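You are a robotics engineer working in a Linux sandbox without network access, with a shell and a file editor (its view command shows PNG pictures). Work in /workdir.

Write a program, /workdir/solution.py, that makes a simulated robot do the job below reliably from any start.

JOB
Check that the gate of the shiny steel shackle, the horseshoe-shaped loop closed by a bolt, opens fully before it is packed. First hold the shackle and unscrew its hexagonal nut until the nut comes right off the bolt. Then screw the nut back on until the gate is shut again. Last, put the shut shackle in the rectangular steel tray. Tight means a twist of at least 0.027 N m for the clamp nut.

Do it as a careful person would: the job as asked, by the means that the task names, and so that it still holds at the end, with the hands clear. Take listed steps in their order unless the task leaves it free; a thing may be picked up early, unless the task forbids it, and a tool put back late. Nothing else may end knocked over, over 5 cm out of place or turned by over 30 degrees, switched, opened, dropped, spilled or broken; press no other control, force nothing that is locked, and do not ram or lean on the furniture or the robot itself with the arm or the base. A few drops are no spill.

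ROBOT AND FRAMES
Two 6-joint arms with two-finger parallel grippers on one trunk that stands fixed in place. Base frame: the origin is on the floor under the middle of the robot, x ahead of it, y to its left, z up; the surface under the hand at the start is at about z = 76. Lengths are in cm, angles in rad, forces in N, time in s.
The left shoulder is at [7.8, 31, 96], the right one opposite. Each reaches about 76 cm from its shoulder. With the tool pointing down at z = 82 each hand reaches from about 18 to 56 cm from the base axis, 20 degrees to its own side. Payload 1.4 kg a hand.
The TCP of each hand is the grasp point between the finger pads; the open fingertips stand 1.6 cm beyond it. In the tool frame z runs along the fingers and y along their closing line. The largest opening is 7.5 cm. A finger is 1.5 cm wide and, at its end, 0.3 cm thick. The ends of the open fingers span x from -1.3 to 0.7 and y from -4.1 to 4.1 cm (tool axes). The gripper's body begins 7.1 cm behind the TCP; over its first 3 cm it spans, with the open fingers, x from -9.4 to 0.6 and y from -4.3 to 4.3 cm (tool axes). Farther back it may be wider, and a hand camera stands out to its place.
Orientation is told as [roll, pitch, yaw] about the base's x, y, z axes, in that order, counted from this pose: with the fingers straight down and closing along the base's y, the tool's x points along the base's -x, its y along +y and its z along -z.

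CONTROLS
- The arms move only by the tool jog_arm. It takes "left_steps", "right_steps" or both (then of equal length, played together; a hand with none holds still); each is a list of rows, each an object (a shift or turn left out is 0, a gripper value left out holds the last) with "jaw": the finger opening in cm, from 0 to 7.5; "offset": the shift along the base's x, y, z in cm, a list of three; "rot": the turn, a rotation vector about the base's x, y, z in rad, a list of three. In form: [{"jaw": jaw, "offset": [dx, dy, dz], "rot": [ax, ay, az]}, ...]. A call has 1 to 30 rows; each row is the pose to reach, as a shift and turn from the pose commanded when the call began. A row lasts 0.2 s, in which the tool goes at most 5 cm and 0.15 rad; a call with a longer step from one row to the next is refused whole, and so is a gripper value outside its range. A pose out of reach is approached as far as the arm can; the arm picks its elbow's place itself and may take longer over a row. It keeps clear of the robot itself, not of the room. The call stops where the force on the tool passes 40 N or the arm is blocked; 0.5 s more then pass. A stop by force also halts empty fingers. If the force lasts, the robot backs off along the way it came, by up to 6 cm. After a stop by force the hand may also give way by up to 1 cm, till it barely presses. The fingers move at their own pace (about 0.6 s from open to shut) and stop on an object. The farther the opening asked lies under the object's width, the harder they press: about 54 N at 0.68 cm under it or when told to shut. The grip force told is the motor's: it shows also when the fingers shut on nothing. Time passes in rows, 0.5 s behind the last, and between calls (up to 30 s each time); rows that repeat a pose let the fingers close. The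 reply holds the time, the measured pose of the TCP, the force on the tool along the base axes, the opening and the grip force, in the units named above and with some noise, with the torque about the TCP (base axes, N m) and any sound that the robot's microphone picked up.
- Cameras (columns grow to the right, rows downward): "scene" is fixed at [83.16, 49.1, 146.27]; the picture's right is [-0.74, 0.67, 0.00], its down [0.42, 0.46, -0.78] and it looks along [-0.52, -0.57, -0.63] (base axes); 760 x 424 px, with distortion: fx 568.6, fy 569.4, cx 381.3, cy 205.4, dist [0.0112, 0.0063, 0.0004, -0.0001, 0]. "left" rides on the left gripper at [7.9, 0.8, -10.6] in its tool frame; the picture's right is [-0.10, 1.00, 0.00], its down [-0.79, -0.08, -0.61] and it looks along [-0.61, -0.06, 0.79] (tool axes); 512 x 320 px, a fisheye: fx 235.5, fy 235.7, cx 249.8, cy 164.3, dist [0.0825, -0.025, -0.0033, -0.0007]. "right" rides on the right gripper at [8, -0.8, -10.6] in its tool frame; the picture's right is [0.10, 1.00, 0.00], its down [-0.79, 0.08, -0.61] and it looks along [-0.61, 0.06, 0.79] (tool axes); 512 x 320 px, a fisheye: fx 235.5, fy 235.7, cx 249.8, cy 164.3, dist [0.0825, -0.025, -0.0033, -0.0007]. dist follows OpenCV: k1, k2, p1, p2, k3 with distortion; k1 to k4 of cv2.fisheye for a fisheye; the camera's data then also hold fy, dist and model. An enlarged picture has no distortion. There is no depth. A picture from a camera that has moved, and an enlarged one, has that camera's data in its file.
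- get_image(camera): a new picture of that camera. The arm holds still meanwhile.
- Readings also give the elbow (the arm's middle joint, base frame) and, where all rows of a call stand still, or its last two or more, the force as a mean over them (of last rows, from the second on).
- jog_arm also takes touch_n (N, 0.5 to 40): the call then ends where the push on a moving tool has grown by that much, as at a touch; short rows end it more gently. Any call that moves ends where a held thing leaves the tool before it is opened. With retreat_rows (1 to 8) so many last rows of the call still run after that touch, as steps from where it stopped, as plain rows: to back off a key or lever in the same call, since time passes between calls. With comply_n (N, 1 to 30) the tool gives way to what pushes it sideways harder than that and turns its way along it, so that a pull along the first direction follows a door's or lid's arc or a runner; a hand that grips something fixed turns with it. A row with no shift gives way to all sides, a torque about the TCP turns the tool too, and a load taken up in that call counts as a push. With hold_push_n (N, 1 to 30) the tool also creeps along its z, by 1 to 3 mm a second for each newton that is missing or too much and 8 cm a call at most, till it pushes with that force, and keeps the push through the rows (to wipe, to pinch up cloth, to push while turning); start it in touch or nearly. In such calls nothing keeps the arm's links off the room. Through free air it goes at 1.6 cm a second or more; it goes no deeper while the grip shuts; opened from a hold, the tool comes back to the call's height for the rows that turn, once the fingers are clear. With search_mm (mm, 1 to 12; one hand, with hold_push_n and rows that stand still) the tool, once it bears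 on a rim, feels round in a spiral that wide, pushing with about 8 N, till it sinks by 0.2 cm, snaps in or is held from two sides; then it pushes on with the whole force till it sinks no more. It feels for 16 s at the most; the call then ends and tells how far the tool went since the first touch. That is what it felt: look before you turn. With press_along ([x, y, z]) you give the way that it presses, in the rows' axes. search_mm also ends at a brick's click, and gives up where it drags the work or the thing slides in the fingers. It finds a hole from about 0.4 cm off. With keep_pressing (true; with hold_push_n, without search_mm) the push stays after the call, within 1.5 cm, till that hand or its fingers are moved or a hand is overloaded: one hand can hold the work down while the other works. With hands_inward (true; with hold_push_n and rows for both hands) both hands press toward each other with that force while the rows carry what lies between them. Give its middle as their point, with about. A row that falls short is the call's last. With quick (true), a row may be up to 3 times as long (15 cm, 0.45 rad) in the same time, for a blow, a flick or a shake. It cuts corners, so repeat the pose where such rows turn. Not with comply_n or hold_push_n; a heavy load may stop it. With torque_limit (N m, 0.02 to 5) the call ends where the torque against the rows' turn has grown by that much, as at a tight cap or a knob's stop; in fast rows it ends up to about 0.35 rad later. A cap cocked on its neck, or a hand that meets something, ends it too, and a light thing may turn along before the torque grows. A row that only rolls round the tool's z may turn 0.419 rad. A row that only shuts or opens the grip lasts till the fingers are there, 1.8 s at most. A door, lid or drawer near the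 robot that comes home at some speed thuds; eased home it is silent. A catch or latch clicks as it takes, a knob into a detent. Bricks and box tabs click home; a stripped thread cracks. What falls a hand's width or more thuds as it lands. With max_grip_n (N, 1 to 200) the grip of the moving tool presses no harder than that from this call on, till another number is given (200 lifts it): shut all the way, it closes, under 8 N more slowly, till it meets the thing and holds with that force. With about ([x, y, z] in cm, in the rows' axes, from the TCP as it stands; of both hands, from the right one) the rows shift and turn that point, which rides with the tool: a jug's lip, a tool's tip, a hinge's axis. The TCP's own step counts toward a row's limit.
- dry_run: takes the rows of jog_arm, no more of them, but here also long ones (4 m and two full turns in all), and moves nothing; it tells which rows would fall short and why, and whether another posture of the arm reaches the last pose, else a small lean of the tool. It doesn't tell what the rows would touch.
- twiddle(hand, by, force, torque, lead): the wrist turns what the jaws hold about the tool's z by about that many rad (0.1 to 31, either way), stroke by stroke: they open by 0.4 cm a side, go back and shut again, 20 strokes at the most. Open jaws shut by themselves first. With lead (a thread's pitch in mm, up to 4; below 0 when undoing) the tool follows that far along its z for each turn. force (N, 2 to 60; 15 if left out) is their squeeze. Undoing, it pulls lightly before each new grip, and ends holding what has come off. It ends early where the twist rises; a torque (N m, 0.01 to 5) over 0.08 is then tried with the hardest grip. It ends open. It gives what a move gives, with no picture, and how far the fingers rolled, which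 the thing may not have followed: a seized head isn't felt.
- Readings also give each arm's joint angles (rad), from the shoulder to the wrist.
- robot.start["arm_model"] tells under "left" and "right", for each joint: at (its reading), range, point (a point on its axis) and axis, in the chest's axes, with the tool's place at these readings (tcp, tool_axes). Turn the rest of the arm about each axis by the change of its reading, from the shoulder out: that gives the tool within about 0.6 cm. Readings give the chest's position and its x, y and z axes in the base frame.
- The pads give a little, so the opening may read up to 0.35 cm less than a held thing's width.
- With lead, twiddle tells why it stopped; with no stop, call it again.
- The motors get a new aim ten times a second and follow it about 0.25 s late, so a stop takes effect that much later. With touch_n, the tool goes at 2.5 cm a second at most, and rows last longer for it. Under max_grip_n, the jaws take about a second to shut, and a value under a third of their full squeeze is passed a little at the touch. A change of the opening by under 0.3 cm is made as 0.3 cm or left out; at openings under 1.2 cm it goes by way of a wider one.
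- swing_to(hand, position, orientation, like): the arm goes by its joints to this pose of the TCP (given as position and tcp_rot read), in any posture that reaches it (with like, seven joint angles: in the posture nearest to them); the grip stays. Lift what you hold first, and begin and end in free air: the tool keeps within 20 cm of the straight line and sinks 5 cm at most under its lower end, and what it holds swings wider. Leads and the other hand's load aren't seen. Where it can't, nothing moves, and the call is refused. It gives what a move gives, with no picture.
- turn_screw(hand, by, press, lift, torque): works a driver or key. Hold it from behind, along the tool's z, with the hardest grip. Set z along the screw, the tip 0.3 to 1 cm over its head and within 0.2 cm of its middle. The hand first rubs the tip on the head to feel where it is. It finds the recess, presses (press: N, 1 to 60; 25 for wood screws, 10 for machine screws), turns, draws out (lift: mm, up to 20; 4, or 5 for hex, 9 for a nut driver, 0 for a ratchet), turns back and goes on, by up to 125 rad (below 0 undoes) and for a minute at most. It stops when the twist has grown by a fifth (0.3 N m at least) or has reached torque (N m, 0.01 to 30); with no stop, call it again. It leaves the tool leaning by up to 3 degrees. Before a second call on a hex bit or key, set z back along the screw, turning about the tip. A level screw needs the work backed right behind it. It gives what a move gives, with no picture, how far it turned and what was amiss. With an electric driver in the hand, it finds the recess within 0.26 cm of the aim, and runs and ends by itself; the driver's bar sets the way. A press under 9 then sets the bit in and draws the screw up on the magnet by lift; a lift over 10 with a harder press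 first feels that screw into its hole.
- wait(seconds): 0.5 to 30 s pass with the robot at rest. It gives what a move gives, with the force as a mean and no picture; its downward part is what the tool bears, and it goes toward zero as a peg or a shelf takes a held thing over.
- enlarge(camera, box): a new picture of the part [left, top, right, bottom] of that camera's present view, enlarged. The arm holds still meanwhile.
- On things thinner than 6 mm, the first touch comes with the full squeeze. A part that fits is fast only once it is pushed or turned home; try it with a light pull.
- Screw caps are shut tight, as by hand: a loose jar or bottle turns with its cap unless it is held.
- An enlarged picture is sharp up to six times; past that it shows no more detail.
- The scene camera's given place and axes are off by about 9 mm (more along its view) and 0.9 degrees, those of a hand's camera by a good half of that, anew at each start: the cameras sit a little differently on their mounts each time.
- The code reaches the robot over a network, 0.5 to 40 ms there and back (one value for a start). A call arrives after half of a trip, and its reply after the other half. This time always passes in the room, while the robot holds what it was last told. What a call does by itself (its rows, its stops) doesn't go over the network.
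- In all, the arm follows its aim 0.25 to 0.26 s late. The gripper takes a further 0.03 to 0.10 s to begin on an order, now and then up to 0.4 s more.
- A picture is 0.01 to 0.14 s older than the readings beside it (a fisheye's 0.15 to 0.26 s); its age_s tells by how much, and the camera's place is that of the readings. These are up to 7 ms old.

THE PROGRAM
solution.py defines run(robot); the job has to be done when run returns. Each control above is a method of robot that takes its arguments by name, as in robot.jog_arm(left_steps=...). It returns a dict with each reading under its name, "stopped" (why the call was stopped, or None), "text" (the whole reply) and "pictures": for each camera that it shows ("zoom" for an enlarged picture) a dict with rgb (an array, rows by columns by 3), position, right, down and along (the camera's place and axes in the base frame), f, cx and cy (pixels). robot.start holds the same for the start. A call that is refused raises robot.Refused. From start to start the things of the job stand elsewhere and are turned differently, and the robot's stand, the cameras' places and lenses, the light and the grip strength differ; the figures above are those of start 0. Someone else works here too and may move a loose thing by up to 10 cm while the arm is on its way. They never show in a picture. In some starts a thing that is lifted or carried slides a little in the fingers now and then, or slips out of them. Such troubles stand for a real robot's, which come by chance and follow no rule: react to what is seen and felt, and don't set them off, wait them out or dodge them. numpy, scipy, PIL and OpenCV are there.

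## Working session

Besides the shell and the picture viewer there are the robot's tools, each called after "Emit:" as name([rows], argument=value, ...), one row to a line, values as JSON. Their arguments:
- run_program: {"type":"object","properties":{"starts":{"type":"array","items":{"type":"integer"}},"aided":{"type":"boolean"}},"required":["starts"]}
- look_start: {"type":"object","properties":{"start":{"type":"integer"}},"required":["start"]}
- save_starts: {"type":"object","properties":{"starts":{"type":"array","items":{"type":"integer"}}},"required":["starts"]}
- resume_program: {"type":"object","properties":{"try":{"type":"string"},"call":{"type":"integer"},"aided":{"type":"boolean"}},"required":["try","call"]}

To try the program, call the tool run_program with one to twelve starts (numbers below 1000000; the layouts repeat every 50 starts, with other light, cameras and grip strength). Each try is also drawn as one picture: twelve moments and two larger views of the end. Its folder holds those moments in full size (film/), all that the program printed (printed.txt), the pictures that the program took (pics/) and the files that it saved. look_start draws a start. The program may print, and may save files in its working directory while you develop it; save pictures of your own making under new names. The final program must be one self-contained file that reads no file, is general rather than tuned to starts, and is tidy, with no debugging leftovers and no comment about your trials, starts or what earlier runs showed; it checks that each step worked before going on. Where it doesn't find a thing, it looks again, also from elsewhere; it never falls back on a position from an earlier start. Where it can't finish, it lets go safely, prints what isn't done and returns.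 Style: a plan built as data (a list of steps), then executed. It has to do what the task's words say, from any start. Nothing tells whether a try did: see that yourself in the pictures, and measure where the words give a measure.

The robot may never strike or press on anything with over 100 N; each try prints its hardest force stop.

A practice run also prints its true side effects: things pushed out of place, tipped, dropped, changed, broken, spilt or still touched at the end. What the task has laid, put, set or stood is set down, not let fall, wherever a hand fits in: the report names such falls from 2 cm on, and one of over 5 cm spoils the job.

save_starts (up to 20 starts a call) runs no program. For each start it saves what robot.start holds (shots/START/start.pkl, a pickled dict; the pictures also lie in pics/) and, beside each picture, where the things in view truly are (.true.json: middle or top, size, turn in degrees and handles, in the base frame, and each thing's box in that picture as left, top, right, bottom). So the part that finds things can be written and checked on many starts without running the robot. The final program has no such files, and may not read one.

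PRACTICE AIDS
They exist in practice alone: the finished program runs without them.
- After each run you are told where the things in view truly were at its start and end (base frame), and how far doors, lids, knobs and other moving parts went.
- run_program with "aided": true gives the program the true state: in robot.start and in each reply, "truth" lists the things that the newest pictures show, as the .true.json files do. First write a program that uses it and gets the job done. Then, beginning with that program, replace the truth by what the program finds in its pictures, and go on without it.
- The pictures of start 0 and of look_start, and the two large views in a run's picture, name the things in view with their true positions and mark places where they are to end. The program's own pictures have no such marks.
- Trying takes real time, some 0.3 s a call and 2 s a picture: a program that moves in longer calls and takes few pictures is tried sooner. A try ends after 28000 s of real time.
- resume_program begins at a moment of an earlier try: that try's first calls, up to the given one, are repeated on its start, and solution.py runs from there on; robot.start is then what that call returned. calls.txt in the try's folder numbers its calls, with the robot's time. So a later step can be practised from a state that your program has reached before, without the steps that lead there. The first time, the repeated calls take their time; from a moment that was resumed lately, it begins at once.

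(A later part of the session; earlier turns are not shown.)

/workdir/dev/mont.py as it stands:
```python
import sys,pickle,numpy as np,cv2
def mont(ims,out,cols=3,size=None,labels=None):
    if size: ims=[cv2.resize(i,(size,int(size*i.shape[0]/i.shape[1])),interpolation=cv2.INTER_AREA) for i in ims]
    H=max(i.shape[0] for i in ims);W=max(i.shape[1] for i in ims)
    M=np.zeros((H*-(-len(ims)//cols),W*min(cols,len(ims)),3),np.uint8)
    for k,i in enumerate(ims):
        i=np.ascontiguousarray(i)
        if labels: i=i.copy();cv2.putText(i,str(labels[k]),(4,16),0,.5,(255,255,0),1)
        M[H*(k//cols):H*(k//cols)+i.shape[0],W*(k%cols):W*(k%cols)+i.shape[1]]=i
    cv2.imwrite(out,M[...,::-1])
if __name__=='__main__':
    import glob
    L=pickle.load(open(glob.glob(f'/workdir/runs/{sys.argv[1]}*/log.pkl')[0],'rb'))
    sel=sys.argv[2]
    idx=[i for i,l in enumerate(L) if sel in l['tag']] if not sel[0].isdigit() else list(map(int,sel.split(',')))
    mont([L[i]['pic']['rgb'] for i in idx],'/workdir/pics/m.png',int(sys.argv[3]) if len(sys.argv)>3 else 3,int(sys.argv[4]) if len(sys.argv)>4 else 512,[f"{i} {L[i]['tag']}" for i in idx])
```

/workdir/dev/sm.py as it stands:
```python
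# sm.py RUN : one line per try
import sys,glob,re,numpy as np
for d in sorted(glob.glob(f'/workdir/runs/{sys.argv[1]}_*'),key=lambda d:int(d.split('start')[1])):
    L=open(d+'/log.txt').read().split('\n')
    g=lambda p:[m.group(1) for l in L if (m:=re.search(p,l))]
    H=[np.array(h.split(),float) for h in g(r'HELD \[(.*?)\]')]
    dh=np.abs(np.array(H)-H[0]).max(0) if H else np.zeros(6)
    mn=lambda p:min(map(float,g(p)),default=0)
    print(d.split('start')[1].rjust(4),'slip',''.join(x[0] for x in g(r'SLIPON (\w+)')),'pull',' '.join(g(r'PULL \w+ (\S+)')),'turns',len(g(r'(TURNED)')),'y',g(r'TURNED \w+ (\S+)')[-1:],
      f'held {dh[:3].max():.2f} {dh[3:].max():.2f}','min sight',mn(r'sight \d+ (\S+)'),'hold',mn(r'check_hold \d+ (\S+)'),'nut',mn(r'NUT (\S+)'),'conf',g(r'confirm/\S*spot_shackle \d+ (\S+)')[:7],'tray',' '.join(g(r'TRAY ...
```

```bash
cd /workdir/dev; rm -rf /tmp/src_060; cp -r ../src /tmp/src_060; python3 sm.py 060 | cut -c1-175; cd ../runs; for s in 194 40; do echo == $s; grep -E "TURNED|NUT|STEP|Could|>>" 060_start$s/log.txt | sed 's/   */ /g' | cut -c1-140 | tail -27 | head -23; done; grep -h ">>" 060_*/log.txt | sed 's/.*>>//; s/[0-9.]\+/N/g' | sort | uniq -c | cut -c1-220
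```

```text
  40 slip FT pull .02/.01 .96/2.89 .01/.00 turns 28 y ['-2.605'] held 0.01 0.04 min sight 0.56 hold 0.73 nut 0.49 conf ['0.79'] tray s0.90 r0.93 s0.80 s0.90
  43 slip T pull .01/.01 1.04/2.87 .00/.00 turns 26 y ['-2.592'] held 0.48 0.14 min sight 0.55 hold 0.65 nut 0.49 conf ['0.76'] tray s0.89 s0.88 l0.35 s0.84 s0.88
  44 slip T pull .00/.01 1.12/2.86 .02/.03 turns 26 y ['-2.598'] held 0.02 0.05 min sight 0.61 hold 0.65 nut 0.45 conf ['0.76'] tray s0.87 r0.94 s0.69 s0.88
  93 slip T pull .01/.00 1.04/2.86 .01/.00 turns 26 y ['-2.601'] held 0.29 0.18 min sight 0.55 hold 0.63 nut 0.4 conf ['0.81'] tray s0.92 s0.92 l0.37 s0.87 s0.91
 144 slip T pull .01/.01 1.04/2.85 .00/.01 turns 26 y ['-2.601'] held 0.02 0.05 min sight 0.61 hold 0.71 nut 0.42 conf ['0.82'] tray s0.90 r0.95 s0.82 s0.91
 193 slip T pull .01/.01 1.03/2.79 .02/.00 turns 26 y ['-2.598'] held 0.32 0.19 min sight 0.55 hold 0.67 nut 0.49 conf ['0.81'] tray s0.92 s0.92 l0.38 s0.87 s0.92
 194 slip T pull .02/.01 1.20/2.99 .01/.01 turns 27 y ['-2.596'] held 0.02 0.03 min sight 0.59 hold 0.68 nut 0.41 conf ['0.20', '0.82'] tray s0.90 r0.94 s0.80 s0.90
 243 slip FT pull .01/.00 1.17/2.87 .00/.02 turns 26 y ['-2.593'] held 0.28 0.19 min sight 0.6 hold 0.64 nut 0.54 conf ['0.82'] tray s0.92 s0.93 l0.48 s0.83 s0.92
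 343 slip T pull .02/.01 1.08/2.75 .01/.01 turns 26 y ['-2.593'] held 0.26 0.15 min sight 0.57 hold 0.66 nut 0.45 conf ['0.80'] tray s0.90 s0.90 l0.49 s0.83 s0.90
 493 slip T pull .01/.01 1.07/2.80 .01/.02 turns 26 y ['-2.593'] held 0.34 0.16 min sight 0.56 hold 0.64 nut 0.51 conf ['0.78'] tray s0.92 s0.92 l0.45 s0.82 s0.92
 543 slip T pull .01/.01 1.07/2.96 .00/.00 turns 26 y ['-2.597'] held 0.22 0.23 min sight 0.56 hold 0.53 nut 0.47 conf ['0.76'] tray s0.77 s0.94 l0.46 s0.83 s0.94
 593 slip T pull .01/.01 1.09/2.88 .02/.01 turns 26 y ['-2.595'] held 0.50 0.22 min sight 0.55 hold 0.53 nut 0.52 conf ['0.79'] tray s0.93 s0.93 l0.45 s0.87 s0.93
== 194
[363 529.7] #133 NUT 0.47 [-0.004 -2.924 -0.006 0. 0.637 -0.001]
[365 541.5] TURNED False -2.852 1.55 5.62
[373 551.4] #137 NUT 0.47 [-0.011 -2.85 -0.016 0.001 0.533 -0. ]
[375 562.6] TURNED False -2.778 1.58 5.62
[389 576.3] #142 NUT 0.46 [-0. -2.776 0.004 0. 0.413 -0. ]
[391 587.5] >> ['stopped in row 24 (right hand): the torque grew by the amount asked; the commanded pose is now the measured one']
[391 587.5] TURNED True -2.718 1.58 5.62
[391 587.5] STEP tighten the nut
[401 597.3] #146 NUT 0.54 [ 0.001 -2.712 0.005 0.001 0.766 -0. ]
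[403 608.9] TURNED False -2.695 1.58 5.62
[403 608.9] Could not tighten the nut: the nut still turns freely.
[405 613.0] STEP bring the free hand to the nut
[418 623.0] STEP screw the nut down
[424 627.9] #155 NUT 0.56 [-0.001 -2.704 0.002 0. 0.389 -0. ]
[426 640.3] TURNED False -2.632 1.58 5.62
[437 651.5] #160 NUT 0.52 [-0.002 -2.633 -0.001 0. 0.253 -0. ]
[439 659.0] >> ['stopped in row 14 (right hand): the torque grew by the amount asked; the commanded pose is now the measured one']
[439 659.0] TURNED True -2.596 1.55 5.62
[439 659.0] STEP tighten the nut
[449 667.4] #164 NUT 0.54 [ 0.002 -2.597 0.004 0. 0.73 0. ]
[451 670.4] >> ['stopped in row 3 (right hand): the torque grew by the amount asked; the commanded pose is now the measured one']
[451 670.4] TURNED True -2.596 1.58 5.62
[456 673.0] #167 NUT 0.51 [ 0.002 -2.598 0.005 0. 0.753 0. ]
== 40
[410 561.7] #148 NUT 0.60 [ 0.002 -2.902 0.006 -0. 0.506 -0.001]
[412 573.4] TURNED False -2.83 1.56 5.61
[425 586.4] #153 NUT 0.52 [-0.001 -2.829 0.001 0. 0.406 -0.001]
[427 598.0] TURNED False -2.757 1.56 5.61
[444 613.3] #159 NUT 0.56 [-0.003 -2.756 0.001 -0. 0.265 -0. ]
[446 624.3] >> ['stopped in row 24 (right hand): the torque grew by the amount asked; the commanded pose is now the measured one']
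[446 624.3] TURNED True -2.692 1.56 5.61
[446 624.3] STEP tighten the nut
[460 636.8] #164 NUT 0.54 [ 0.003 -2.691 0.006 -0. 0.916 -0. ]
[462 648.3] TURNED False -2.674 1.56 5.61
[462 648.3] Could not tighten the nut: the nut still turns freely.
[464 652.1] STEP bring the free hand to the nut
[478 663.4] STEP screw the nut down
[484 668.3] #173 NUT 0.49 [ 0.003 -2.685 0.006 -0. 0.533 -0. ]
[486 678.8] TURNED False -2.613 1.56 5.61
[504 694.7] #179 NUT 0.59 [ 0.001 -2.614 0.003 0. 0.416 0. ]
[506 698.4] >> ['stopped in row 4 (right hand): the torque grew by the amount asked; the commanded pose is now the measured one']
[506 698.4] TURNED True -2.606 1.56 5.61
[506 698.4] STEP tighten the nut
[522 707.6] #185 NUT 0.64 [-0.009 -2.605 -0.009 0.001 0.779 -0. ]
[524 711.1] >> ['stopped in row 3 (right hand): the torque grew by the amount asked; the commanded pose is now the measured one']
[524 711.1] TURNED True -2.605 1.56 5.61
[529 713.6] #188 NUT 0.52 [-0.009 -2.533 -0.01 0. 0.788 -0. ]
     27  ['stopped in row N (right hand): the torque grew by the amount asked; the commanded pose is now the measured one']
```

```bash
cd /workdir/runs; for s in 43 93 193 243 343 493 543 593; do echo == $s; sed -n '/STEP lay the/,$p' 060_start$s/log.txt | grep -E "HELD|check_hold|SETDOWN" | sed 's/   */ /g; s/^\[[0-9. ]*\]//; s/ d \[.*//; s/#[0-9]* lay_in_tray.check_hold//' | tr '\n' ' ' | cut -c1-420; echo; done; grep -h -B1 -A0 "SUITS False" 060_*/log.txt | grep HELD | awk 'NR%2' | sed 's/   */ /g'; for s in 43 93 193 243 343 493 543 593; do grep -c "hand_over/sight" 060_start$s/log.txt; done | tr '\n' ' '
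```

```text
== 43
  50 0.67  HELD [-0.054 0.029 0.076 -0.002 0.1 -0.003] 6.39 59.6   50 0.66  HELD [-0.065 0.03 0.081 -0.001 0.1 -0.003] 6.39 59.3  SETDOWN [ 63.91 -13.821 77.898 3.103 0.43 -0.077] 

== 93
  50 0.68  HELD [ 0.017 0.03 0.145 0.002 0.096 -0.002] 6.39 59.3   50 0.68  HELD [-0.007 0.031 0.153 0.002 0.095 -0.003] 6.39 60.8  SETDOWN [ 63.851 -13.738 77.9 3.107 0.434 -0.071] 

== 193
  50 0.67  HELD [-0.062 0.027 -0.033 -0. 0.1 -0.004] 6.4 59.9   50 0.70  HELD [-0.059 0.029 -0.027 0.001 0.1 -0.004] 6.4 60.3  SETDOWN [ 63.952 -13.042 77.897 3.102 0.45 -0.078] 

== 243
  50 0.68  HELD [-0.105 0.032 -0.212 -0.003 0.1 -0.003] 6.38 59.5   50 0.72  HELD [-0.1 0.033 -0.211 -0.002 0.099 -0.003] 6.38 59.6  SETDOWN [ 63.602 -13.71 77.9 3.101 0.436 -0.076] 

== 343
  50 0.70  HELD [-0.136 0.037 -0.015 -0.004 0.1 -0.001] 6.38 59.9   50 0.68  HELD [-0.14 0.039 -0.011 -0.003 0.1 -0.002] 6.38 59.8  SETDOWN [ 63.655 -14.149 77.901 3.101 0.427 -0.077] 

== 493
  50 0.64  HELD [-0.057 0.03 0.046 -0.004 0.099 0.004] 6.4 60.4   50 0.67  HELD [-0.06 0.031 0.048 -0.004 0.098 0.004] 6.4 59.8  SETDOWN [ 63.996 -13.436 77.902 3.098 0.45 -0.073] 

== 543
  50 0.66  HELD [-0.113 0.03 0.019 -0.001 0.102 -0.001] 6.41 59.7   50 0.67  HELD [-0.111 0.029 0.017 -0.001 0.102 -0.002] 6.41 59.7  SETDOWN [ 63.659 -13.366 77.897 3.101 0.446 -0.08 ] 

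== 593
  50 0.65  HELD [ 0.214 0.023 0.162 -0.008 0.129 0.002] 6.4 60.0   50 0.69  HELD [ 0.206 0.024 0.167 -0.008 0.129 0.002] 6.4 60.0  SETDOWN [ 63.51 -13.263 78.048 3.087 0.453 -0.12 ] 

[42 51.9] HELD [-0.161 0.229 -0.191 0.01 0.265 0.093] 0.76 59.9
[490 742.8] HELD [-0.06 0.027 -0.033 -0. 0.1 -0.004] 6.4 59.9
[494 747.9] HELD [-0.059 0.029 -0.027 0.001 0.1 -0.004] 6.4 60.3
[35 47.6] HELD [-0.159 0.282 -0.112 0.021 0.264 0.083] 0.77 59.8
[513 773.8] HELD [-0.105 0.032 -0.212 -0.003 0.1 -0.003] 6.38 59.5
[35 47.0] HELD [-0.239 0.235 -0.143 0.012 0.252 0.136] 0.78 60.3
[473 730.4] HELD [-0.135 0.037 -0.015 -0.004 0.1 -0.001] 6.38 59.9
[477 735.5] HELD [-0.14 0.039 -0.011 -0.003 0.1 -0.002] 6.38 59.8
[40 49.9] HELD [-0.186 0.238 -0.023 0.012 0.245 0.109] 0.78 59.8
[512 752.2] HELD [-0.054 0.029 0.076 -0.002 0.1 -0.003] 6.39 59.6
[35 46.1] HELD [-0.19 0.267 -0.047 0.018 0.258 0.108] 0.77 60.1
[504 751.6] HELD [-0.058 0.03 0.046 -0.004 0.099 0.004] 6.4 60.4
[508 756.7] HELD [-0.06 0.031 0.048 -0.004 0.098 0.004] 6.4 59.8
[43 65.9] HELD [-0.067 0.087 -0.205 0.052 0.333 0.044] 0.81 60.2
[503 792.6] HELD [-0.113 0.03 0.019 -0.001 0.102 -0.001] 6.41 59.7
[39 47.2] HELD [-0.148 0.103 -0.316 0.035 0.345 0.067] 0.8 59.6
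[484 741.6] HELD [ 0.205 0.026 0.169 -0.009 0.128 0.002] 6.4 60.0
[488 746.6] HELD [ 0.206 0.024 0.167 -0.008 0.129 0.002] 6.4 60.0
[38 46.6] HELD [-0.149 0.237 -0.132 0.014 0.274 0.098] 0.78 60.5
[506 761.5] HELD [ 0.017 0.03 0.145 0.002 0.096 -0.002] 6.39 59.3
9 8 7 7 7 7 7 7 
```

```bash
cd /workdir; wc -l src/*.py; grep -n "NUT_SEATED" src/*.py; cat dev/b.sh; cat dev/ver.py
```

```text
   67 src/1_geom.py
  134 src/2_models.py
  271 src/3_vision.py
  240 src/4_robot.py
  719 src/5_job.py
 1431 total
src/2_models.py:124:NUT_SEATED = -2.62                      # y of the nut's middle: against the ear,
src/2_models.py:132:    np.concatenate([SHACKLE.triangles, apply(shifted(y=NUT_SEATED), NUT.triangles)]))
src/5_job.py:22:ON_NUT = Hold((0, NUT_SEATED, 0), np.pi / 2, 3.2, (1.25, 1.9))
src/5_job.py:106:        self.nut_y = NUT_SEATED  # the nut's place along the bolt
src/5_job.py:292:        y = min(NUT_SEATED - 1.25, self.nut_y - NUT_AHEAD)
src/5_job.py:510:            if self.turn_nut(*self.stroke, torque_limit=SEAT_TORQUE) and self.nut_y > NUT_SEATED - .1:
src/5_job.py:525:        if abs(np.sin(3 * (self.nut_turn - before))) > .35 or self.nut_y < NUT_SEATED - .1:
#!/bin/bash
# b.sh [extra dev files]: dev build
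cd /workdir/dev; cat ../src/[1-9]_*.py dbg.py "$@" > ../solution.py; python3 -m py_compile ../solution.py
# ver.py RUN from to: nut off / nut seated / in tray, from a clean run's own pictures
import sys,glob,json,re,cv2,numpy as np
from mont import mont
ims=[];lab=[]
for d in sorted(glob.glob(f'/workdir/runs/{sys.argv[1]}_*'))[int(sys.argv[2]):int(sys.argv[3])]:
    s=d.split('start')[1]; C=''.join(l.split()[3][0] for l in open(d+'/calls.txt') if l[0].isdigit())
    Z={int(f.split('/')[-1][:3]):json.load(open(f)) for f in glob.glob(d+'/pics/*_zoom.json')}
    assert C.count('e')==len(Z),(C.count('e'),len(Z))
    pic=lambda call:sorted(Z)[C[:call].count('e')-1]
    off=pic([m.end() for m in re.finditer('jeeee+',C) if m.start()>100][0]-1)
    seat=pic([m.end() for m in re.finditer('ejee+jee+',C)][-1])
    for k,t in((off,'off'),(seat,'seated'),(max(Z),'end')):
        ims.append(cv2.imread(f'{d}/pics/{k:03d}_zoom.png')[...,::-1]);lab.append(f'{s} {t} #{k}')
mont(ims,'../pics/m.png',6,256,lab)
```

```bash
cd /workdir; cat src/5_job.py | sed -n 1,420p
```

```text
# ----------------------------------------------------------------------------------------------
# The job
# ----------------------------------------------------------------------------------------------

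SURE = .5                    # a fit with this score needs no second look
LIKELY = .42                 # one with a lower score is not believed
CLEAR_HEIGHT = BENCH + 12    # a hand, with the shackle in it, passes over the tray
FULL_GRIP, NUT_GRIP = 200, 30
NUT_AHEAD = .7               # how far beyond the grasp point the nut is gripped
BEHIND_NUT = 1.7             # how far the fingers draw back to be clear of it
SEAT_TORQUE = .08            # N m, three times what counts as tight
PARKED = (33, 38, 0, 0)      # x, y, heading and lean for the left hand; mirrored for the right
LOOKOUTS = [(36, 15, 0, 0), (46, 12, -.4, .35), (31, 32, -.9, -.1), (36, -3, -.8, .35), (48, 26, 0, .3)]
LEANS = (.55, .65, .75, .85, .3, 0)  # a hand that leans back sees the bolt, and reaches farther

Bearing = namedtuple('Bearing', 'aside y roll')
Grasp = namedtuple('Grasp', 'arm hold tool')
Hold = namedtuple('Hold', 'place turn opening widths')
Search = namedtuple('Search', 'margin reach keep changes')

# Ways to grip: where on the shackle, how turned, how far open before, and the openings that tell that it is held.
ON_NUT = Hold((0, NUT_SEATED, 0), np.pi / 2, 3.2, (1.25, 1.9))
ON_BOLT = Hold((0, -.5, 0), 0, WIDE_OPEN, (5.9, 6.6))
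ACROSS_RING = [Hold((RING_MIDDLE, 0, 0), turn, WIDE_OPEN, (4.8, 6.3)) for turn in (0, np.pi)]
ON_WALL = [Hold(tuple(apply(pose((5.38, 0, 0), (0, 0, a)), (2.64, .4 * way, 0))), a + way * np.pi / 2, 2.6, (.15, 1.1))
           for a, way in product(np.arange(-3.5, 4) * .409, (1, -1))]

# Ways to look for the shackle round a guess.
CLOSE = Search(.07, 50, 2, [np.eye(4)])
WIDER = Search(.2, 110, 4, [pose(turn=.08 * tilt) for tilt in (np.zeros(3), *np.eye(3), *-np.eye(3))])
WIDEST = Search(.45, 170, 6, [pose(turn=tilt) for tilt in product((0, -.15, .15), repeat=3)])


def swung(hold):
    """The search for a shackle that has swung between the fingers."""
    pivot = pose(hold.place, (0, 0, hold.turn))
    return Search(.2, 50, 8, [pivot @ turned(y=y) @ turned(x=x, z=z) @ inv(pivot)
                              for y, x, z in product(np.arange(-12, 13) * .15, (0, -.2, .2), (0, -.2, .2))])


def high_pose(arm, x, y, turn, lean):
    return shifted(x, arm.sign * y, BENCH + 24) @ turned(z=arm.sign * turn) @ turned(y=-lean) @ FINGERS_DOWN


def hand_at(frame, lean):
    """The tool's pose for a grip at the origin of a frame, from the side to which its z points."""
    return frame @ shifted(-.44, 0, .75) @ turned(y=-lean) @ FINGERS_DOWN


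def hand_on(shackle, hold, lean):
    """The tool's pose for a hold on the lying shackle."""
    return hand_at(upright(shackle @ pose(hold.place, (0, 0, hold.turn))), lean)


def suits_work(arm, held):
    """Whether a hand that holds the shackle like this has a good grip and can offer the nut to the other hand."""
    ring, bolt = apply(held, [(RING_MIDDLE, 0, 0), (0, 0, 0)])
    return arm.sign * held[1, 1] > .96 and norm(ring - (0, 0, .7)) < 1.1 and bolt[0] > 0 and bolt[2] > -3.8


def slant(shackle):
    """How far the shackle is from lying flat."""
    return norm(shackle[2, :2] - LYING[2, :2])


def upright(frame):
    """The frame with its z upward, whichever way round it lies."""
    return frame if frame[2, 2] > 0 else frame @ OVERTURNED


def inside_by(tray, points):
    """How far each point is within the tray's walls, seen from above."""
    return (TRAY_SIZE[:2] / 2 - np.abs(apply(inv(tray), points)[..., :2])).min(-1)


def find_shackle_near(camera, guess, searches, shape=SHACKLE, either_way=False):
    """The shackle's pose in a hand's camera; goes through the searches till one is sure of it."""
    fits = []
    for margin, reach, keep, changes in searches:
        picture = camera.close_up(guess, shape.corners, margin)
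        fits.append(search(picture, shape, [guess @ change for change in changes], reach, keep, either_way=either_way))
        if best_of(fits).score > SURE:
            break
    if best_of(fits).score < LIKELY:
        raise Setback(f'the {camera.name} camera does not show the shackle where it should be')
    return best_of(fits).pose


class Job:
    """The steps of the job, and what is known between them.

    The two arms' readings disagree by a centimetre or more, so each hand goes by its own camera."""

    def __init__(self, robot):
        link = Link(robot)
        self.arms = self.holder, self.turner = Arm(link, 'left'), Arm(link, 'right')
        self.scene = Camera(link, 'scene')
        self.facts = {'hands apart'}
        self.tray = None         # the tray's pose
        self.glimpses = {}       # where each camera last seemed to show the tray
        self.lying = None        # the shackle's pose while no hand holds it
        self.free_spot = None    # where it lay at first: clear bench to work over
        self.held = None         # the shackle in the holder's tool frame
        self.seen = None         # the shackle by the turner's readings
        self.between = None      # from the holder's readings to the turner's
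        self.nut_y = NUT_SEATED  # the nut's place along the bolt
        self.nut_turn = 0        # how it was last seen turned, up to sixths of a turn
        self.nut_in_hand = None  # the nut's middle in the turner's tool frame, while it is off

    # Looking ----------------------------------------------------------------------------------

    def look_round(self, spot, name):
        """What spot(camera) finds; the hands are moved about till some camera shows it."""
        free = [self.turner] if 'held' in self.facts else self.arms
        for camera in (self.scene, *(arm.camera for arm in free)):
            if (found := spot(camera)) is not None:
                return found
        if 'held' in self.facts:
            self.hold_aside()
        for lookout, arm in product(LOOKOUTS, free):
            if (found := spot(self.scene)) is None:
                with suppress(Setback):
                    self.stand_off(arm, lookout)
                found = spot(arm.camera)
                self.stand_off(arm, PARKED)
            if found is not None:
                return found
        raise Setback(f'no camera shows the {name}')

    def spot_tray(self, camera):
        """The tray's pose, if it shows clearly, or fairly well at a place that another look bears out."""
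        picture = camera.overview()
        hints = [T for by, T in [(None, self.tray), *self.glimpses.items()] if by != camera.name and T is not None]
        guesses = find_rims(picture, 8) + [shifted(*-camera.offset) @ T for T in hints]
        tilt, reaches = (.08, (20, 14, 10, 8, 6, 4, 3, 2, 2)) if camera.arm else (.02, (10, 8, 6, 4, 3, 2, 2))
        trays = [fit_shape([picture], TRAY, guess, (3, 3, 1.5, tilt, tilt, .1), reaches).pose for guess in guesses]
        fit = best_of(Fit(picture.share_shown(TRAY, tray), tray) for tray in trays)
        tray = self.glimpses[camera.name] = camera.on_bench(fit.pose, 0)
        borne_out = any(norm((tray - T)[:2, 3]) < 3 for T in hints)
        return tray if fit.score > (.52 if borne_out else .68) else None

    @staticmethod
    def spot_shackle(camera):
        """The pose of the lying shackle, if a close look at one of the things on the bench shows it."""
        tilt = .1 if camera.arm else .03
        for lump in find_lumps(camera.overview(), 5):
            picture = camera.close_up(lump, [(7, 0, 1), (-7, 0, 1), (0, 7, 1), (0, -7, 1)], .15)
            guesses = [lump @ turned(z=k * np.pi / 12) @ inv(pose(SHACKLE_MIDDLE)) @ LYING for k in range(24)]
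            fit = search(picture, SHACKLE, guesses, 120, 5, (2, 2, 2, tilt, tilt, .2), either_way=True)
            if fit.score > SURE:
                return camera.on_bench(fit.pose, LYING[2, 3])
        return None

    def shackle_under(self, arm):
        """The pose of the lying shackle, as the hand that has come for it sees it."""
        with suppress(Setback):
            return find_shackle_near(arm.camera, self.lying, (WIDER, WIDEST), either_way=True)
        if (found := self.spot_shackle(arm.camera)) is None:
            raise Setback('the shackle is no longer where it was')
        return found

    def check_hold(self):
        """Makes sure that the shackle is still held, and sees how it sits in the fingers."""
        self.feel_shackle()
        arm, tool = self.holder, self.holder.tool
        self.held = inv(tool) @ find_shackle_near(arm.camera, tool @ self.held, (CLOSE, swung(arm.hold), WIDEST))

    def feel_shackle(self):
        if not self.holder.holding:
            raise Setback('the shackle is not between the fingers')

    def sight(self, searches=(CLOSE, WIDER)):
        """Sees where the shackle is for the turner."""
        self.feel_shackle()
        shape = SHACKLE.behind(apply(inv(self.held), gripper_screen(self.holder.opening)))
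        told = self.holder.tool @ self.held
        self.seen = find_shackle_near(self.turner.camera, self.between @ told, searches, shape)
        if norm(parts_of(inv(told) @ self.seen) / np.repeat((7, .4), 3)) > 1:
            raise Setback('the two hands disagree on where the shackle is')
        self.between = self.seen @ inv(told)

    def nut_pictures(self, y, arms):
        """Close-ups of the place y on the bolt's axis, in the shackle's frame."""
        fingers = apply(inv(self.seen) @ self.turner.tool, gripper_screen(self.turner.opening, .02))
        pictures = []
        for arm in arms:
            shackle = self.seen if arm is self.turner else arm.tool @ self.held
            picture = arm.camera.close_up(shackle @ shifted(y=y), NUT.corners, 1.2)
            pictures.append(Picture(picture.data, inv(shackle) @ picture.camera, [SHACKLE.triangles, fingers]))
        return pictures

    def read_nut(self, within=.3):
        """Sees where the nut is on the bolt, and how it is turned."""
        self.check_hold()
        for arm in (self.holder, self.turner):
            if arm is self.turner:
                self.sight()
            pictures = self.nut_pictures(self.nut_y, [arm])
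            fit = scan_nut(pictures, shifted(y=self.nut_y), np.outer(np.arange(-within, within, .01), (0, 1, 0)))
            fit = fit_shape(pictures, NUT, fit.pose, (.01, .1, .01, .003, .2, .003), (5, 4, 3))
            if fit.score > .3:
                self.nut_y, self.nut_turn = parts_of(fit.pose)[[1, 4]]
                return
        raise Setback('the nut does not show on the bolt')

    def read_loose_nut(self):
        """Sees, with both hands' cameras, where the nut sits in the turner's fingers."""
        self.feel_nut()
        self.check_hold()
        self.sight()
        hand = inv(self.seen) @ self.turner.tool
        guess = hand @ pose(self.nut_in_hand, (np.pi / 2, 0, 0))
        pictures = self.nut_pictures(guess[1, 3], self.arms)
        fit = scan_nut(pictures, guess, np.mgrid[-.45:.46:.05, -.45:.46:.05, -.15:.16:.05].reshape(3, -1).T)
        fit = fit_shape(pictures, NUT, fit.pose, (.3, .3, .3, .05, .1, .05), (8, 6, 4, 3, 3))
        if fit.score < .35:
            raise Setback('the nut does not show between the fingers')
        self.nut_in_hand = apply(inv(hand), fit.pose[:3, 3])

    def feel_nut(self):
        if not self.turner.holding:
            raise Setback('the nut is not between the fingers')

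    # Moving about the bolt ----------------------------------------------------------------------

    @staticmethod
    def stand_off(arm, place):
        arm.unfold()
        arm.rise(CLEAR_HEIGHT)
        arm.move(arm.chain.within_reach(high_pose(arm, *place)), 3)

    def hold_aside(self):
        """Takes the shackle back over the clear bench where it lay."""
        arm = self.holder
        place = pose(self.free_spot, (0, 0, heading(self.free_spot - arm.chain.shoulder)))
        arm.move(arm.chain.within_reach(shifted(z=8) @ self.resting(place, LEANS[0])))

    @property
    def stroke(self):
        """The lowest and the highest roll that the turner's wrist has room for."""
        return (-1, 2.02) if self.turner.side == 'right' else (-1.7, 1.32)

    @property
    def showing_roll(self):
        """The roll at which the holder's camera sees in between the turner's fingers."""
        return .7 * self.turner.sign

    @property
    def tip(self):
        """The point of the turner that is steered: the loose nut if it holds that, else its grasp point."""
        return np.eye(4) if self.nut_in_hand is None else pose(self.nut_in_hand)

    def on_bolt(self, y, roll, lean=0., sunk=0.):
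        """The turner's pose along the bolt with its tip at y; at no roll its camera is underneath.

        sunk shifts the tip toward the camera's side, and lean tilts the wrist the other way."""
        axis = self.seen[:3, 1]
        down = unit(axis * axis[2] - [0, 0, 1])
        T = pose(apply(self.seen, (0, y, 0)), np.column_stack([down, np.cross(axis, down), axis]))
        return T @ turned(z=roll) @ shifted(sunk) @ turned(y=lean) @ inv(self.tip)

    def off_from(self, target):
        return inv(target @ self.tip) @ self.turner.tool @ self.tip

    def bearing(self):
        """Where the turner is, in the terms of on_bolt: how far off the axis, y and roll."""
        at = self.off_from(self.on_bolt(0, 0))
        return Bearing(norm(at[:2, 3]), at[2, 3], heading(at[:, 0]))

    def centre(self, within, *place):
        """Brings the turner to a place of on_bolt, looking after every move."""
        for attempt in range(10):
            self.turner.settle(self.on_bolt(*place), .6, .45 * within)
            self.sight()
            if norm(self.off_from(self.on_bolt(*place))[:3, 3] * [1, 1, .6]) < within * (1 + .1 * attempt):
                return
        raise Setback('the hand does not come to rest in line with the bolt')

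    def roll(self, y, first, last, pitch=0., step=.12, **options):
        """Rolls the turner about the bolt; tells whether a torque limit ended that."""
        rolls = np.linspace(first, last, int(abs(last - first) / step) + 2)[1:]
        return self.turner.follow([self.on_bolt(y + pitch * (a - first) / (2 * np.pi), a) for a in rolls], **options)

    def grip_nut(self, roll):
        """Takes a new grip on the nut, with the fingertips clear of the shackle's ear.

        The open fingers roll to their place behind the nut, where they can catch on nothing."""
        if self.turner.opening < ON_NUT.opening - .3:
            self.feel_shackle()
            self.turner.open_for(ON_NUT)
            self.turner.back_off(BEHIND_NUT)
        y = min(NUT_SEATED - 1.25, self.nut_y - NUT_AHEAD)
        self.centre(.5, y - BEHIND_NUT, roll)
        self.centre(.18, y, roll)
        self.read_nut()
        self.turner.grip(NUT_GRIP)
        self.feel_nut()
        return self.bearing().y

    def turn_nut(self, first, last, **options):
        """One stroke from a new grip; tells whether a torque limit ended it."""
        stopped = self.roll(self.grip_nut(first), first, last, PITCH, touching=True, **options)
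        self.nut_y += PITCH * (self.bearing().roll - first) / (2 * np.pi)
        return stopped

    def nut_comes_along(self):
        """Pulls lightly at the gripped nut, and tells whether it came off the bolt.

        The holder's arm gives way too, so what counts is how far the hand is seen to leave the shackle.
        The nut is off only when that is farther than the fingers could have slid on it."""
        def place():
            self.sight()
            return apply(inv(self.seen) @ self.turner.tool, (0, 0, NUT_AHEAD))

        def gain(pull):
            self.turner.move(tool @ shifted(z=-pull), .3, touching=True)
            return norm(place() - before)

        before, tool = place(), self.turner.tool
        if gain(1.2) > .2 or gain(0) > .15:
            if gain(3) > 1.8:
                self.feel_nut()
                return True
            gain(0)
        return False

    # The steps ----------------------------------------------------------------------------------

    def find_tray(self):
        self.tray = self.look_round(self.spot_tray, 'tray')

    def find_shackle(self):
        self.lying = self.look_round(self.spot_shackle, 'shackle')
        if self.free_spot is None:
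            self.free_spot = np.r_[apply(self.lying, SHACKLE_MIDDLE)[:2], BENCH]

    def calibrate(self):
        for arm in self.arms:
            for lookout in LOOKOUTS:
                self.stand_off(arm, lookout)
                pictures, openings = [], []
                for opening in (4, WIDE_OPEN):
                    arm.open(opening)
                    picture = arm.camera.close_up(arm.tool, [(0, -5.8, 0), (0, 5.8, 0)], 0)
                    pictures.append(Picture(picture.data, arm.camera.mount))
                    openings.append(arm.opening)
                fit = fit_mount(pictures, openings)
                if fit.score > SURE + .1:
                    arm.camera.mount = fit.pose
                    break
            else:
                raise Setback(f'the {arm.side} camera does not show its own fingers')
            self.stand_off(arm, PARKED)

    def clear_of_tray(self, arm, tool):
        """Whether the camera and the open fingers of a hand at this pose keep off the tray's walls."""
        points = apply(tool, [arm.camera.mount[:3, 3], (0, 4, 0), (0, -4, 0)])
        over = np.maximum(points[:, 2] - BENCH - TRAY_SIZE[2], 0)
        return (np.hypot(inside_by(self.tray, points), over) > (2.8, 1, 1)).all()

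    def best_grasp(self, arms, holds):
        """The grasp for the lying shackle: within reach, clear of the tray and, if it can be, fit for the work.

        A pinch on the ring's wall is the last resort; it can be made with the arm stretched straight out."""
        def drawbacks(grasp):
            arm, hold, tool = grasp
            unfit = not suits_work(arm, inv(tool) @ self.lying)
            return arm.chain.shortfall(tool), not self.clear_of_tray(arm, tool), unfit, hold in ON_WALL, hold.turn != 0
        return min((Grasp(arm, hold, hand_on(self.lying, hold, lean))
                    for lean, hold, arm in product(LEANS, holds, arms)), key=drawbacks)

    def reach_out(self, arm, hold, tool):
        """Brings the hand near the shackle, and returns the hold that is the best by what it sees there."""
        for _ in range(3):
            arm.open_for(hold)
            arm.move(arm.chain.within_reach(shifted(z=3) @ tool @ shifted(z=-10)), 3)
            self.lying = self.shackle_under(arm)
            _, hold, tool = self.best_grasp([arm], ACROSS_RING + ON_WALL)
            if hold == arm.hold:
                break
        return arm.hold

    def take_hold(self):
        """Picks the shackle up by its ring."""
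        grasp = self.best_grasp(self.arms if self.nut_in_hand is None else [self.holder], ACROSS_RING + ON_WALL)
        arm, self.turner = self.arms if grasp.arm is self.arms[0] else self.arms[::-1]
        self.holder = arm
        earlier = self.spot_shackle(self.scene)
        hold = self.reach_out(*grasp)
        now = self.spot_shackle(self.scene)
        tool = self.best_grasp([arm], [hold]).tool
        for back in (6, 3, 1.2, 0, 0, 0, 0, 0):
            stop = tool @ shifted(z=-back)
            arm.settle(arm.chain.within_reach(stop) if back > 4 else stop, 1.5 if back > 2 else .6)
            was, self.lying = self.lying, find_shackle_near(arm.camera, self.lying, (CLOSE, WIDER))
            if norm(apply(self.lying, SHACKLE.corners) - apply(was, SHACKLE.corners), axis=1).max() > 1.5:
                raise Setback('the shackle has been moved')
            tool = self.best_grasp([arm], [hold]).tool
            if norm((tool - arm.tool)[:3, 3]) < .28:
                break
        else:
            raise Setback('the hand does not come to rest at the ring')
        self.held = inv(arm.tool) @ self.lying
        correction = self.scene.learn_offset(self.lying, *((earlier, 4.5) if now is None else (now, 12)))
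        if self.tray is self.glimpses['scene']:
            self.tray = self.glimpses['scene'] = correction @ self.tray
        arm.grip(FULL_GRIP)
        self.feel_shackle()
        self.facts.add('held')
        arm.rise(CLEAR_HEIGHT)
        self.check_hold()

    def lay_aside(self):
        """Sets the shackle down where, and turned so that, a hand can take it as the work needs it."""
        arm, choices = self.holder, []
        nearer = arm.chain.outward(pose(self.free_spot), -5)[:3, 3]
        spots = self.free_spot, nearer, apply(self.tray, (0, 0, TRAY_FLOOR))
        for (rank, spot), turn, lean in product(enumerate(spots), np.arange(-6, 7) * .3, LEANS):
            tool = self.resting(pose(spot, (0, 0, heading(spot - arm.chain.shoulder) + turn)), lean)
            shackle = tool @ self.held
```

```bash
cd /workdir; cat src/5_job.py | sed -n 420,720p
```

```text
            shackle = tool @ self.held
            on_wall = np.abs(inside_by(self.tray, apply(shackle, SHACKLE.corners))).min() < 1.5
            lacking = self.arms[int(shackle[2, 2] < 0)].chain.shortfall(hand_on(shackle, ACROSS_RING[0], .65))
            cost = lacking + 8 * slant(shackle) + rank / 2 + abs(turn) / 4
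            choices.append(((arm.chain.shortfall(tool), on_wall or not self.clear_of_tray(arm, tool), cost), tool))
        self.stand_off(self.turner, PARKED)
        self.set_down(min(choices, key=lambda choice: choice[0])[1])

    def need_good_hold(self):
        self.check_hold()
        if not suits_work(self.holder, self.held):
            self.lay_aside()
            raise Setback('the shackle has to be taken anew')

    def bring_hands_together(self):
        """Holds the shackle low over the bench, the nut tilted up toward the turner, which comes to it."""
        holder, turner = self.holder, self.turner
        self.need_good_hold()
        x, y, _ = self.free_spot
        y -= max(x - 52, 0) * np.tan(heading(self.free_spot - turner.chain.shoulder))
        spot = np.array([np.clip(x, 48, 52), holder.sign * np.clip(holder.sign * y, 2, 13), BENCH + 11])
        turn = (sum(heading(spot - arm.chain.shoulder) for arm in self.arms) - holder.sign * np.pi / 2) / 2
        tool = hand_at(turned(z=turn) @ turned(x=-.6 * holder.sign), .65)
        holder.settle(pose(spot - (tool @ self.held)[:3, 3]) @ tool)
        self.check_hold()
        self.seen, self.between = holder.tool @ self.held, np.eye(4)
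        if self.nut_in_hand is None:
            turner.open_for(ON_NUT)
        if self.bearing().aside > 3:
            turner.move(self.on_bolt(-16, .5), 3)
        self.facts.discard('hands apart')
        for y in (-10, -7):
            turner.move(self.on_bolt(y, .5))
            self.sight((WIDER, WIDEST))
        self.centre(.3, -5.8, .5)

    def unscrew(self):
        low, high = self.stroke
        for _ in range(20):
            self.turn_nut(high, low)
            if self.nut_y < NUT_AT_THREAD + .1 and self.nut_comes_along():
                self.nut_in_hand = np.array([0, 0, NUT_AHEAD])
                return
        raise Setback('the nut does not come off the thread')

    def take_nut_off(self):
        """Holds the nut well clear of the bolt and sees that it is."""
        self.turner.move(self.on_bolt(NUT_AT_TIP - 2, self.showing_roll))
        self.read_loose_nut()
        if self.bearing().y > NUT_AT_TIP - 1:
            raise Setback('the nut is not clear of the bolt')

    def slip_nut_on(self, roll, push, allowance):
        """Tries once to get the nut over the end of the bolt, and tells whether it went.

        The nut has less play than the arms. So it is offered aslant, till the bolt's edge dips into
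        its hole, drawn sideways against that edge, which centres it, and only then straightened."""
        lean, hook = .25, .4
        self.sight()
        self.turner.settle(self.on_bolt(NUT_AT_TIP - 1, roll), .6)
        self.read_loose_nut()
        self.centre(.18, NUT_AT_TIP - .5, roll, lean, -hook)
        for place in ((push - .25, roll, lean, -hook), (push - .25, roll, lean, hook),
                      (push, roll, 0, hook), (push, roll, 0, 0)):
            self.turner.move(self.on_bolt(*place) @ shifted(*allowance), .12, .02, touching=True)
        self.sight()
        if self.bearing().aside < .25 and self.bearing().y < NUT_AT_THREAD - .1:
            self.turner.move(self.on_bolt(push, roll), .12, .02, touching=True)
            self.sight()
        self.feel_nut()
        return self.bearing().y > NUT_AT_THREAD - .2 and self.bearing().aside < .25

    def start_thread(self):
        """Puts the nut on the bolt and turns it, under a light push, till the thread holds.

        After a miss, the next offer allows for the side to which the nut has strayed."""
        roll, push, allowance = self.showing_roll, NUT_AT_THREAD + .4, np.zeros(2)
        for _ in range(8):
            if self.slip_nut_on(roll, push, allowance):
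                self.roll(push, roll, self.stroke[1], touching=True, torque_limit=.15)
                if not self.nut_comes_along():
                    self.nut_in_hand, self.nut_y = None, NUT_AT_THREAD
                    return
            else:
                allowance = np.clip(allowance - .6 * self.off_from(self.on_bolt(0, roll))[:2, 3], -.4, .4)
            self.turner.move(self.on_bolt(NUT_AT_TIP - 2.5, self.bearing().roll), .4, touching=True)
        raise Setback('the nut does not take the thread')

    def run_nut_down(self):
        for _ in range(20):
            if self.turn_nut(*self.stroke, torque_limit=SEAT_TORQUE) and self.nut_y > NUT_SEATED - .1:
                return
        raise Setback('the nut does not reach its seat')

    def tighten(self):
        """Twists the nut against its seat and lets go under the twist, so that it isn't turned back."""
        if not self.turn_nut(-.7, 0, step=.03, torque_limit=SEAT_TORQUE):
            self.facts.discard('nut down')
            raise Setback('the nut still turns freely')
        self.sight()
        _, y, roll = self.bearing()
        self.roll(y, roll, roll + .1, step=.03, touching=True)
        self.turner.let_go()
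        before = self.nut_turn
        self.read_nut()
        if abs(np.sin(3 * (self.nut_turn - before))) > .35 or self.nut_y < NUT_SEATED - .1:
            raise Setback('the nut did not stay against its seat')

    def part_hands(self):
        self.turner.back_off(7)
        self.stand_off(self.turner, PARKED)

    def resting(self, place, lean):
        """The holder's pose that sets the shackle down on the middle of a level frame, with this lean."""
        tool = turned(y=-lean) @ FINGERS_DOWN
        corners = apply(tool @ self.held, SHACKLE.corners)
        low, high = corners.min(0), corners.max(0)
        return place @ shifted(*-(low + high)[:2] / 2, -low[2]) @ tool

    def place_in_tray(self):
        """The holder's pose that lays the shackle flattest and nearest to the middle of the tray."""
        arm, choices = self.holder, []
        turn = heading(self.tray[:3, 3] - arm.chain.shoulder)
        for x, y, lean in product(range(-6, 7, 2), range(-4, 5), np.arange(-.5, .86, .05)):
            spot = *apply(self.tray, (x, y, 0))[:2], BENCH + TRAY_FLOOR
            tool = self.resting(pose(spot, (0, 0, turn)), lean)
            room = inside_by(self.tray, apply(tool @ self.held, SHACKLE.corners)).min()
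            if room > 1.5 and self.clear_of_tray(arm, tool):
                choices.append((15 * slant(tool @ self.held) - min(room, 4) + .1 * np.hypot(x, y), tool))
        for _, tool in sorted(choices, key=lambda choice: choice[0]):
            if not arm.chain.shortfall(shifted(z=4) @ tool):
                return tool
        self.facts.discard('tray in reach')
        raise Setback('the tray is out of reach')

    def bring_within_reach(self):
        """Changes hands if the holder cannot reach into the tray and the other arm is nearer to it."""
        try:
            self.place_in_tray()
        except Setback:
            if self.holder.sign * self.tray[1, 3] > 0:
                raise
            self.hand_over()

    def hand_over(self):
        """The holder turns the shackle's free face to the other hand, which takes it by the ends of the bolt."""
        def grasp():
            return hand_at(self.seen @ pose(ON_BOLT.place) @ (OVERTURNED if giver.sign > 0 else np.eye(4)), .65)

        giver, taker = self.holder, self.turner
        self.need_good_hold()
        spot = np.array([np.clip(self.free_spot[0], 48, 58), 0, BENCH + 14])
        tool = hand_at(turned(y=.6) @ turned(x=-giver.sign * np.pi / 2), .65)
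        giver.settle(pose(spot - (tool @ self.held)[:3, 3]) @ tool)
        self.check_hold()
        self.seen, self.between = giver.tool @ self.held, np.eye(4)
        taker.open_for(ON_BOLT)
        taker.move(grasp() @ shifted(z=-14), 3)
        self.facts.discard('hands apart')
        taker.move(grasp() @ shifted(z=-9))
        self.sight((WIDER, WIDEST))
        for back in (5, 3, 2, 1, 0, 0, 0, 0, 0):
            taker.settle(grasp() @ shifted(z=-back), .6)
            self.sight()
            if norm((grasp() - taker.tool)[:3, 3]) < .22:
                break
        else:
            raise Setback('the hand does not come to rest round the bolt')
        taker.grip(FULL_GRIP)
        if not taker.holding:
            raise Setback('the bolt is not between the fingers')
        self.sight()
        self.holder, self.turner, self.held = taker, giver, inv(taker.tool) @ self.seen
        giver.let_go()
        self.part_hands()
        self.facts.add('hands apart')
        self.check_hold()

    def lay_in_tray(self):
        """Carries the shackle over the tray, following that if it has been moved, and sets it down."""
        arm = self.holder
        arm.rise(CLEAR_HEIGHT)
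        self.check_hold()
        self.turner.camera.learn_offset(self.tray, self.spot_tray(self.turner.camera), 4.5)
        for _ in range(5):
            arm.move(arm.chain.within_reach(shifted(z=8) @ self.place_in_tray()))
            self.check_hold()
            was = self.tray
            self.find_tray()
            if norm((self.tray - was)[:2, 3]) < 1.5:
                return self.set_down(self.place_in_tray())
        raise Setback('the tray does not stay in one place')

    def set_down(self, tool):
        """Lowers the shackle toward this pose of the holder till it is borne, and lets go."""
        arm = self.holder
        if arm.lower(tool) > 2.2:
            arm.rise(CLEAR_HEIGHT)
            raise Setback('the shackle meets something on its way down')
        self.feel_shackle()
        arm.let_go()
        self.facts.discard('held')
        arm.move(arm.chain.within_reach(shifted(z=10) @ arm.tool @ shifted(z=-4)), .8)

    def confirm(self):
        """Takes the hand away and sees that the shackle lies in the tray."""
        self.facts.discard('laid down')
        self.stand_off(self.holder, PARKED)
        self.find_tray()
        self.find_shackle()
        if inside_by(self.tray, apply(self.lying, SHACKLE_MIDDLE)) < 1.5:
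            raise Setback('the shackle is not within the walls')
        self.facts.add('laid down')

    # After a setback ----------------------------------------------------------------------------

    def take_stock(self):
        """Parts the hands and drops the facts that no longer hold."""
        holder, turner = self.holder, self.turner
        if not holder.holding:
            self.facts -= {'held', 'shackle found', 'tray found', 'tray in reach'}
            holder.let_go()
        if self.nut_in_hand is not None and not turner.holding:
            self.facts -= {'nut loose', 'gate opened'}
            self.nut_in_hand, self.nut_y = None, NUT_AT_THREAD - .15
        if 'hands apart' not in self.facts:
            self.facts = self.facts - {'hands together'} | {'hands apart'}
            if 'held' not in self.facts:
                holder.back_off(7)
            if self.nut_in_hand is None:
                if 'held' not in self.facts and turner.holding:
                    turner.lower(shifted(z=BENCH + 4 - turner.tool[2, 3]) @ turner.tool)
                turner.let_go()
            turner.back_off(7)
        if 'held' not in self.facts or 'nut tight' in self.facts:
            self.stand_off(turner, PARKED)
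        if 'held' not in self.facts:
            self.stand_off(holder, PARKED)

    def put_away(self, arm):
        """Sets whatever the hand holds on the clear bench, and takes the hand away."""
        if arm.holding:
            spot = self.free_spot + (0, 4 * arm.sign, 2)
            tool = pose(spot, (0, 0, heading(spot - arm.chain.shoulder))) @ turned(y=-.75) @ FINGERS_DOWN
            arm.rise(CLEAR_HEIGHT)
            arm.lower(arm.chain.within_reach(tool))
            arm.let_go()
        self.stand_off(arm, PARKED)

    def give_up(self):
        """Empties the hands one after the other, so that neither is in the other's way."""
        with suppress(Setback):
            self.stand_off(self.turner, PARKED)
        for arm in (self.holder, self.turner):
            with suppress(Setback):
                self.put_away(arm)


# ----------------------------------------------------------------------------------------------
# The plan
# ----------------------------------------------------------------------------------------------

# A step is due while neither the fact that it gives nor the one that it is needed for holds.
Step = namedtuple('Step', 'name action gives needed_for tries')

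PLAN = [
    Step('find the tray', Job.find_tray, 'tray found', 'laid down', 2),
    Step('find the shackle', Job.find_shackle, 'shackle found', 'laid down', 2),
    Step('find how the hand cameras sit', Job.calibrate, 'calibrated', 'laid down', 3),
    Step('take hold of the shackle', Job.take_hold, 'held', 'laid down', 8),
    Step('bring the free hand to the nut', Job.bring_hands_together, 'hands together', 'nut tight', 8),
    Step('unscrew the nut', Job.unscrew, 'nut loose', 'gate opened', 6),
    Step('take the nut right off the bolt', Job.take_nut_off, 'gate opened', 'nut on', 4),
    Step('start the nut on the thread again', Job.start_thread, 'nut on', 'nut down', 6),
    Step('screw the nut down', Job.run_nut_down, 'nut down', 'nut tight', 6),
    Step('tighten the nut', Job.tighten, 'nut tight', 'laid down', 6),
    Step('take the free hand away', Job.part_hands, 'hands apart', 'laid down', 3),
    Step('have it in a hand that reaches the tray', Job.bring_within_reach, 'tray in reach', 'laid down', 5),
    Step('lay the shackle in the tray', Job.lay_in_tray, 'laid down', 'packed', 6),
    Step('see that it lies in the tray', Job.confirm, 'packed', 'packed', 3),
]


def run(robot):
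    job, setbacks = Job(robot), Counter()
    while due := [step for step in PLAN if not {step.gives, step.needed_for} & job.facts]:
        step = due[0]
        if setbacks[step] == step.tries:
            job.give_up()
            print(f"Not done: {'; '.join(step.name for step in due)}.")
            return
        try:
            step.action(job)
            job.facts.add(step.gives)
            print(f'Done: {step.name}.')
        except Setback as setback:
            print(f'Could not {step.name}: {setback}.')
            setbacks[step] += 1
            with suppress(Setback):
                job.take_stock()
```

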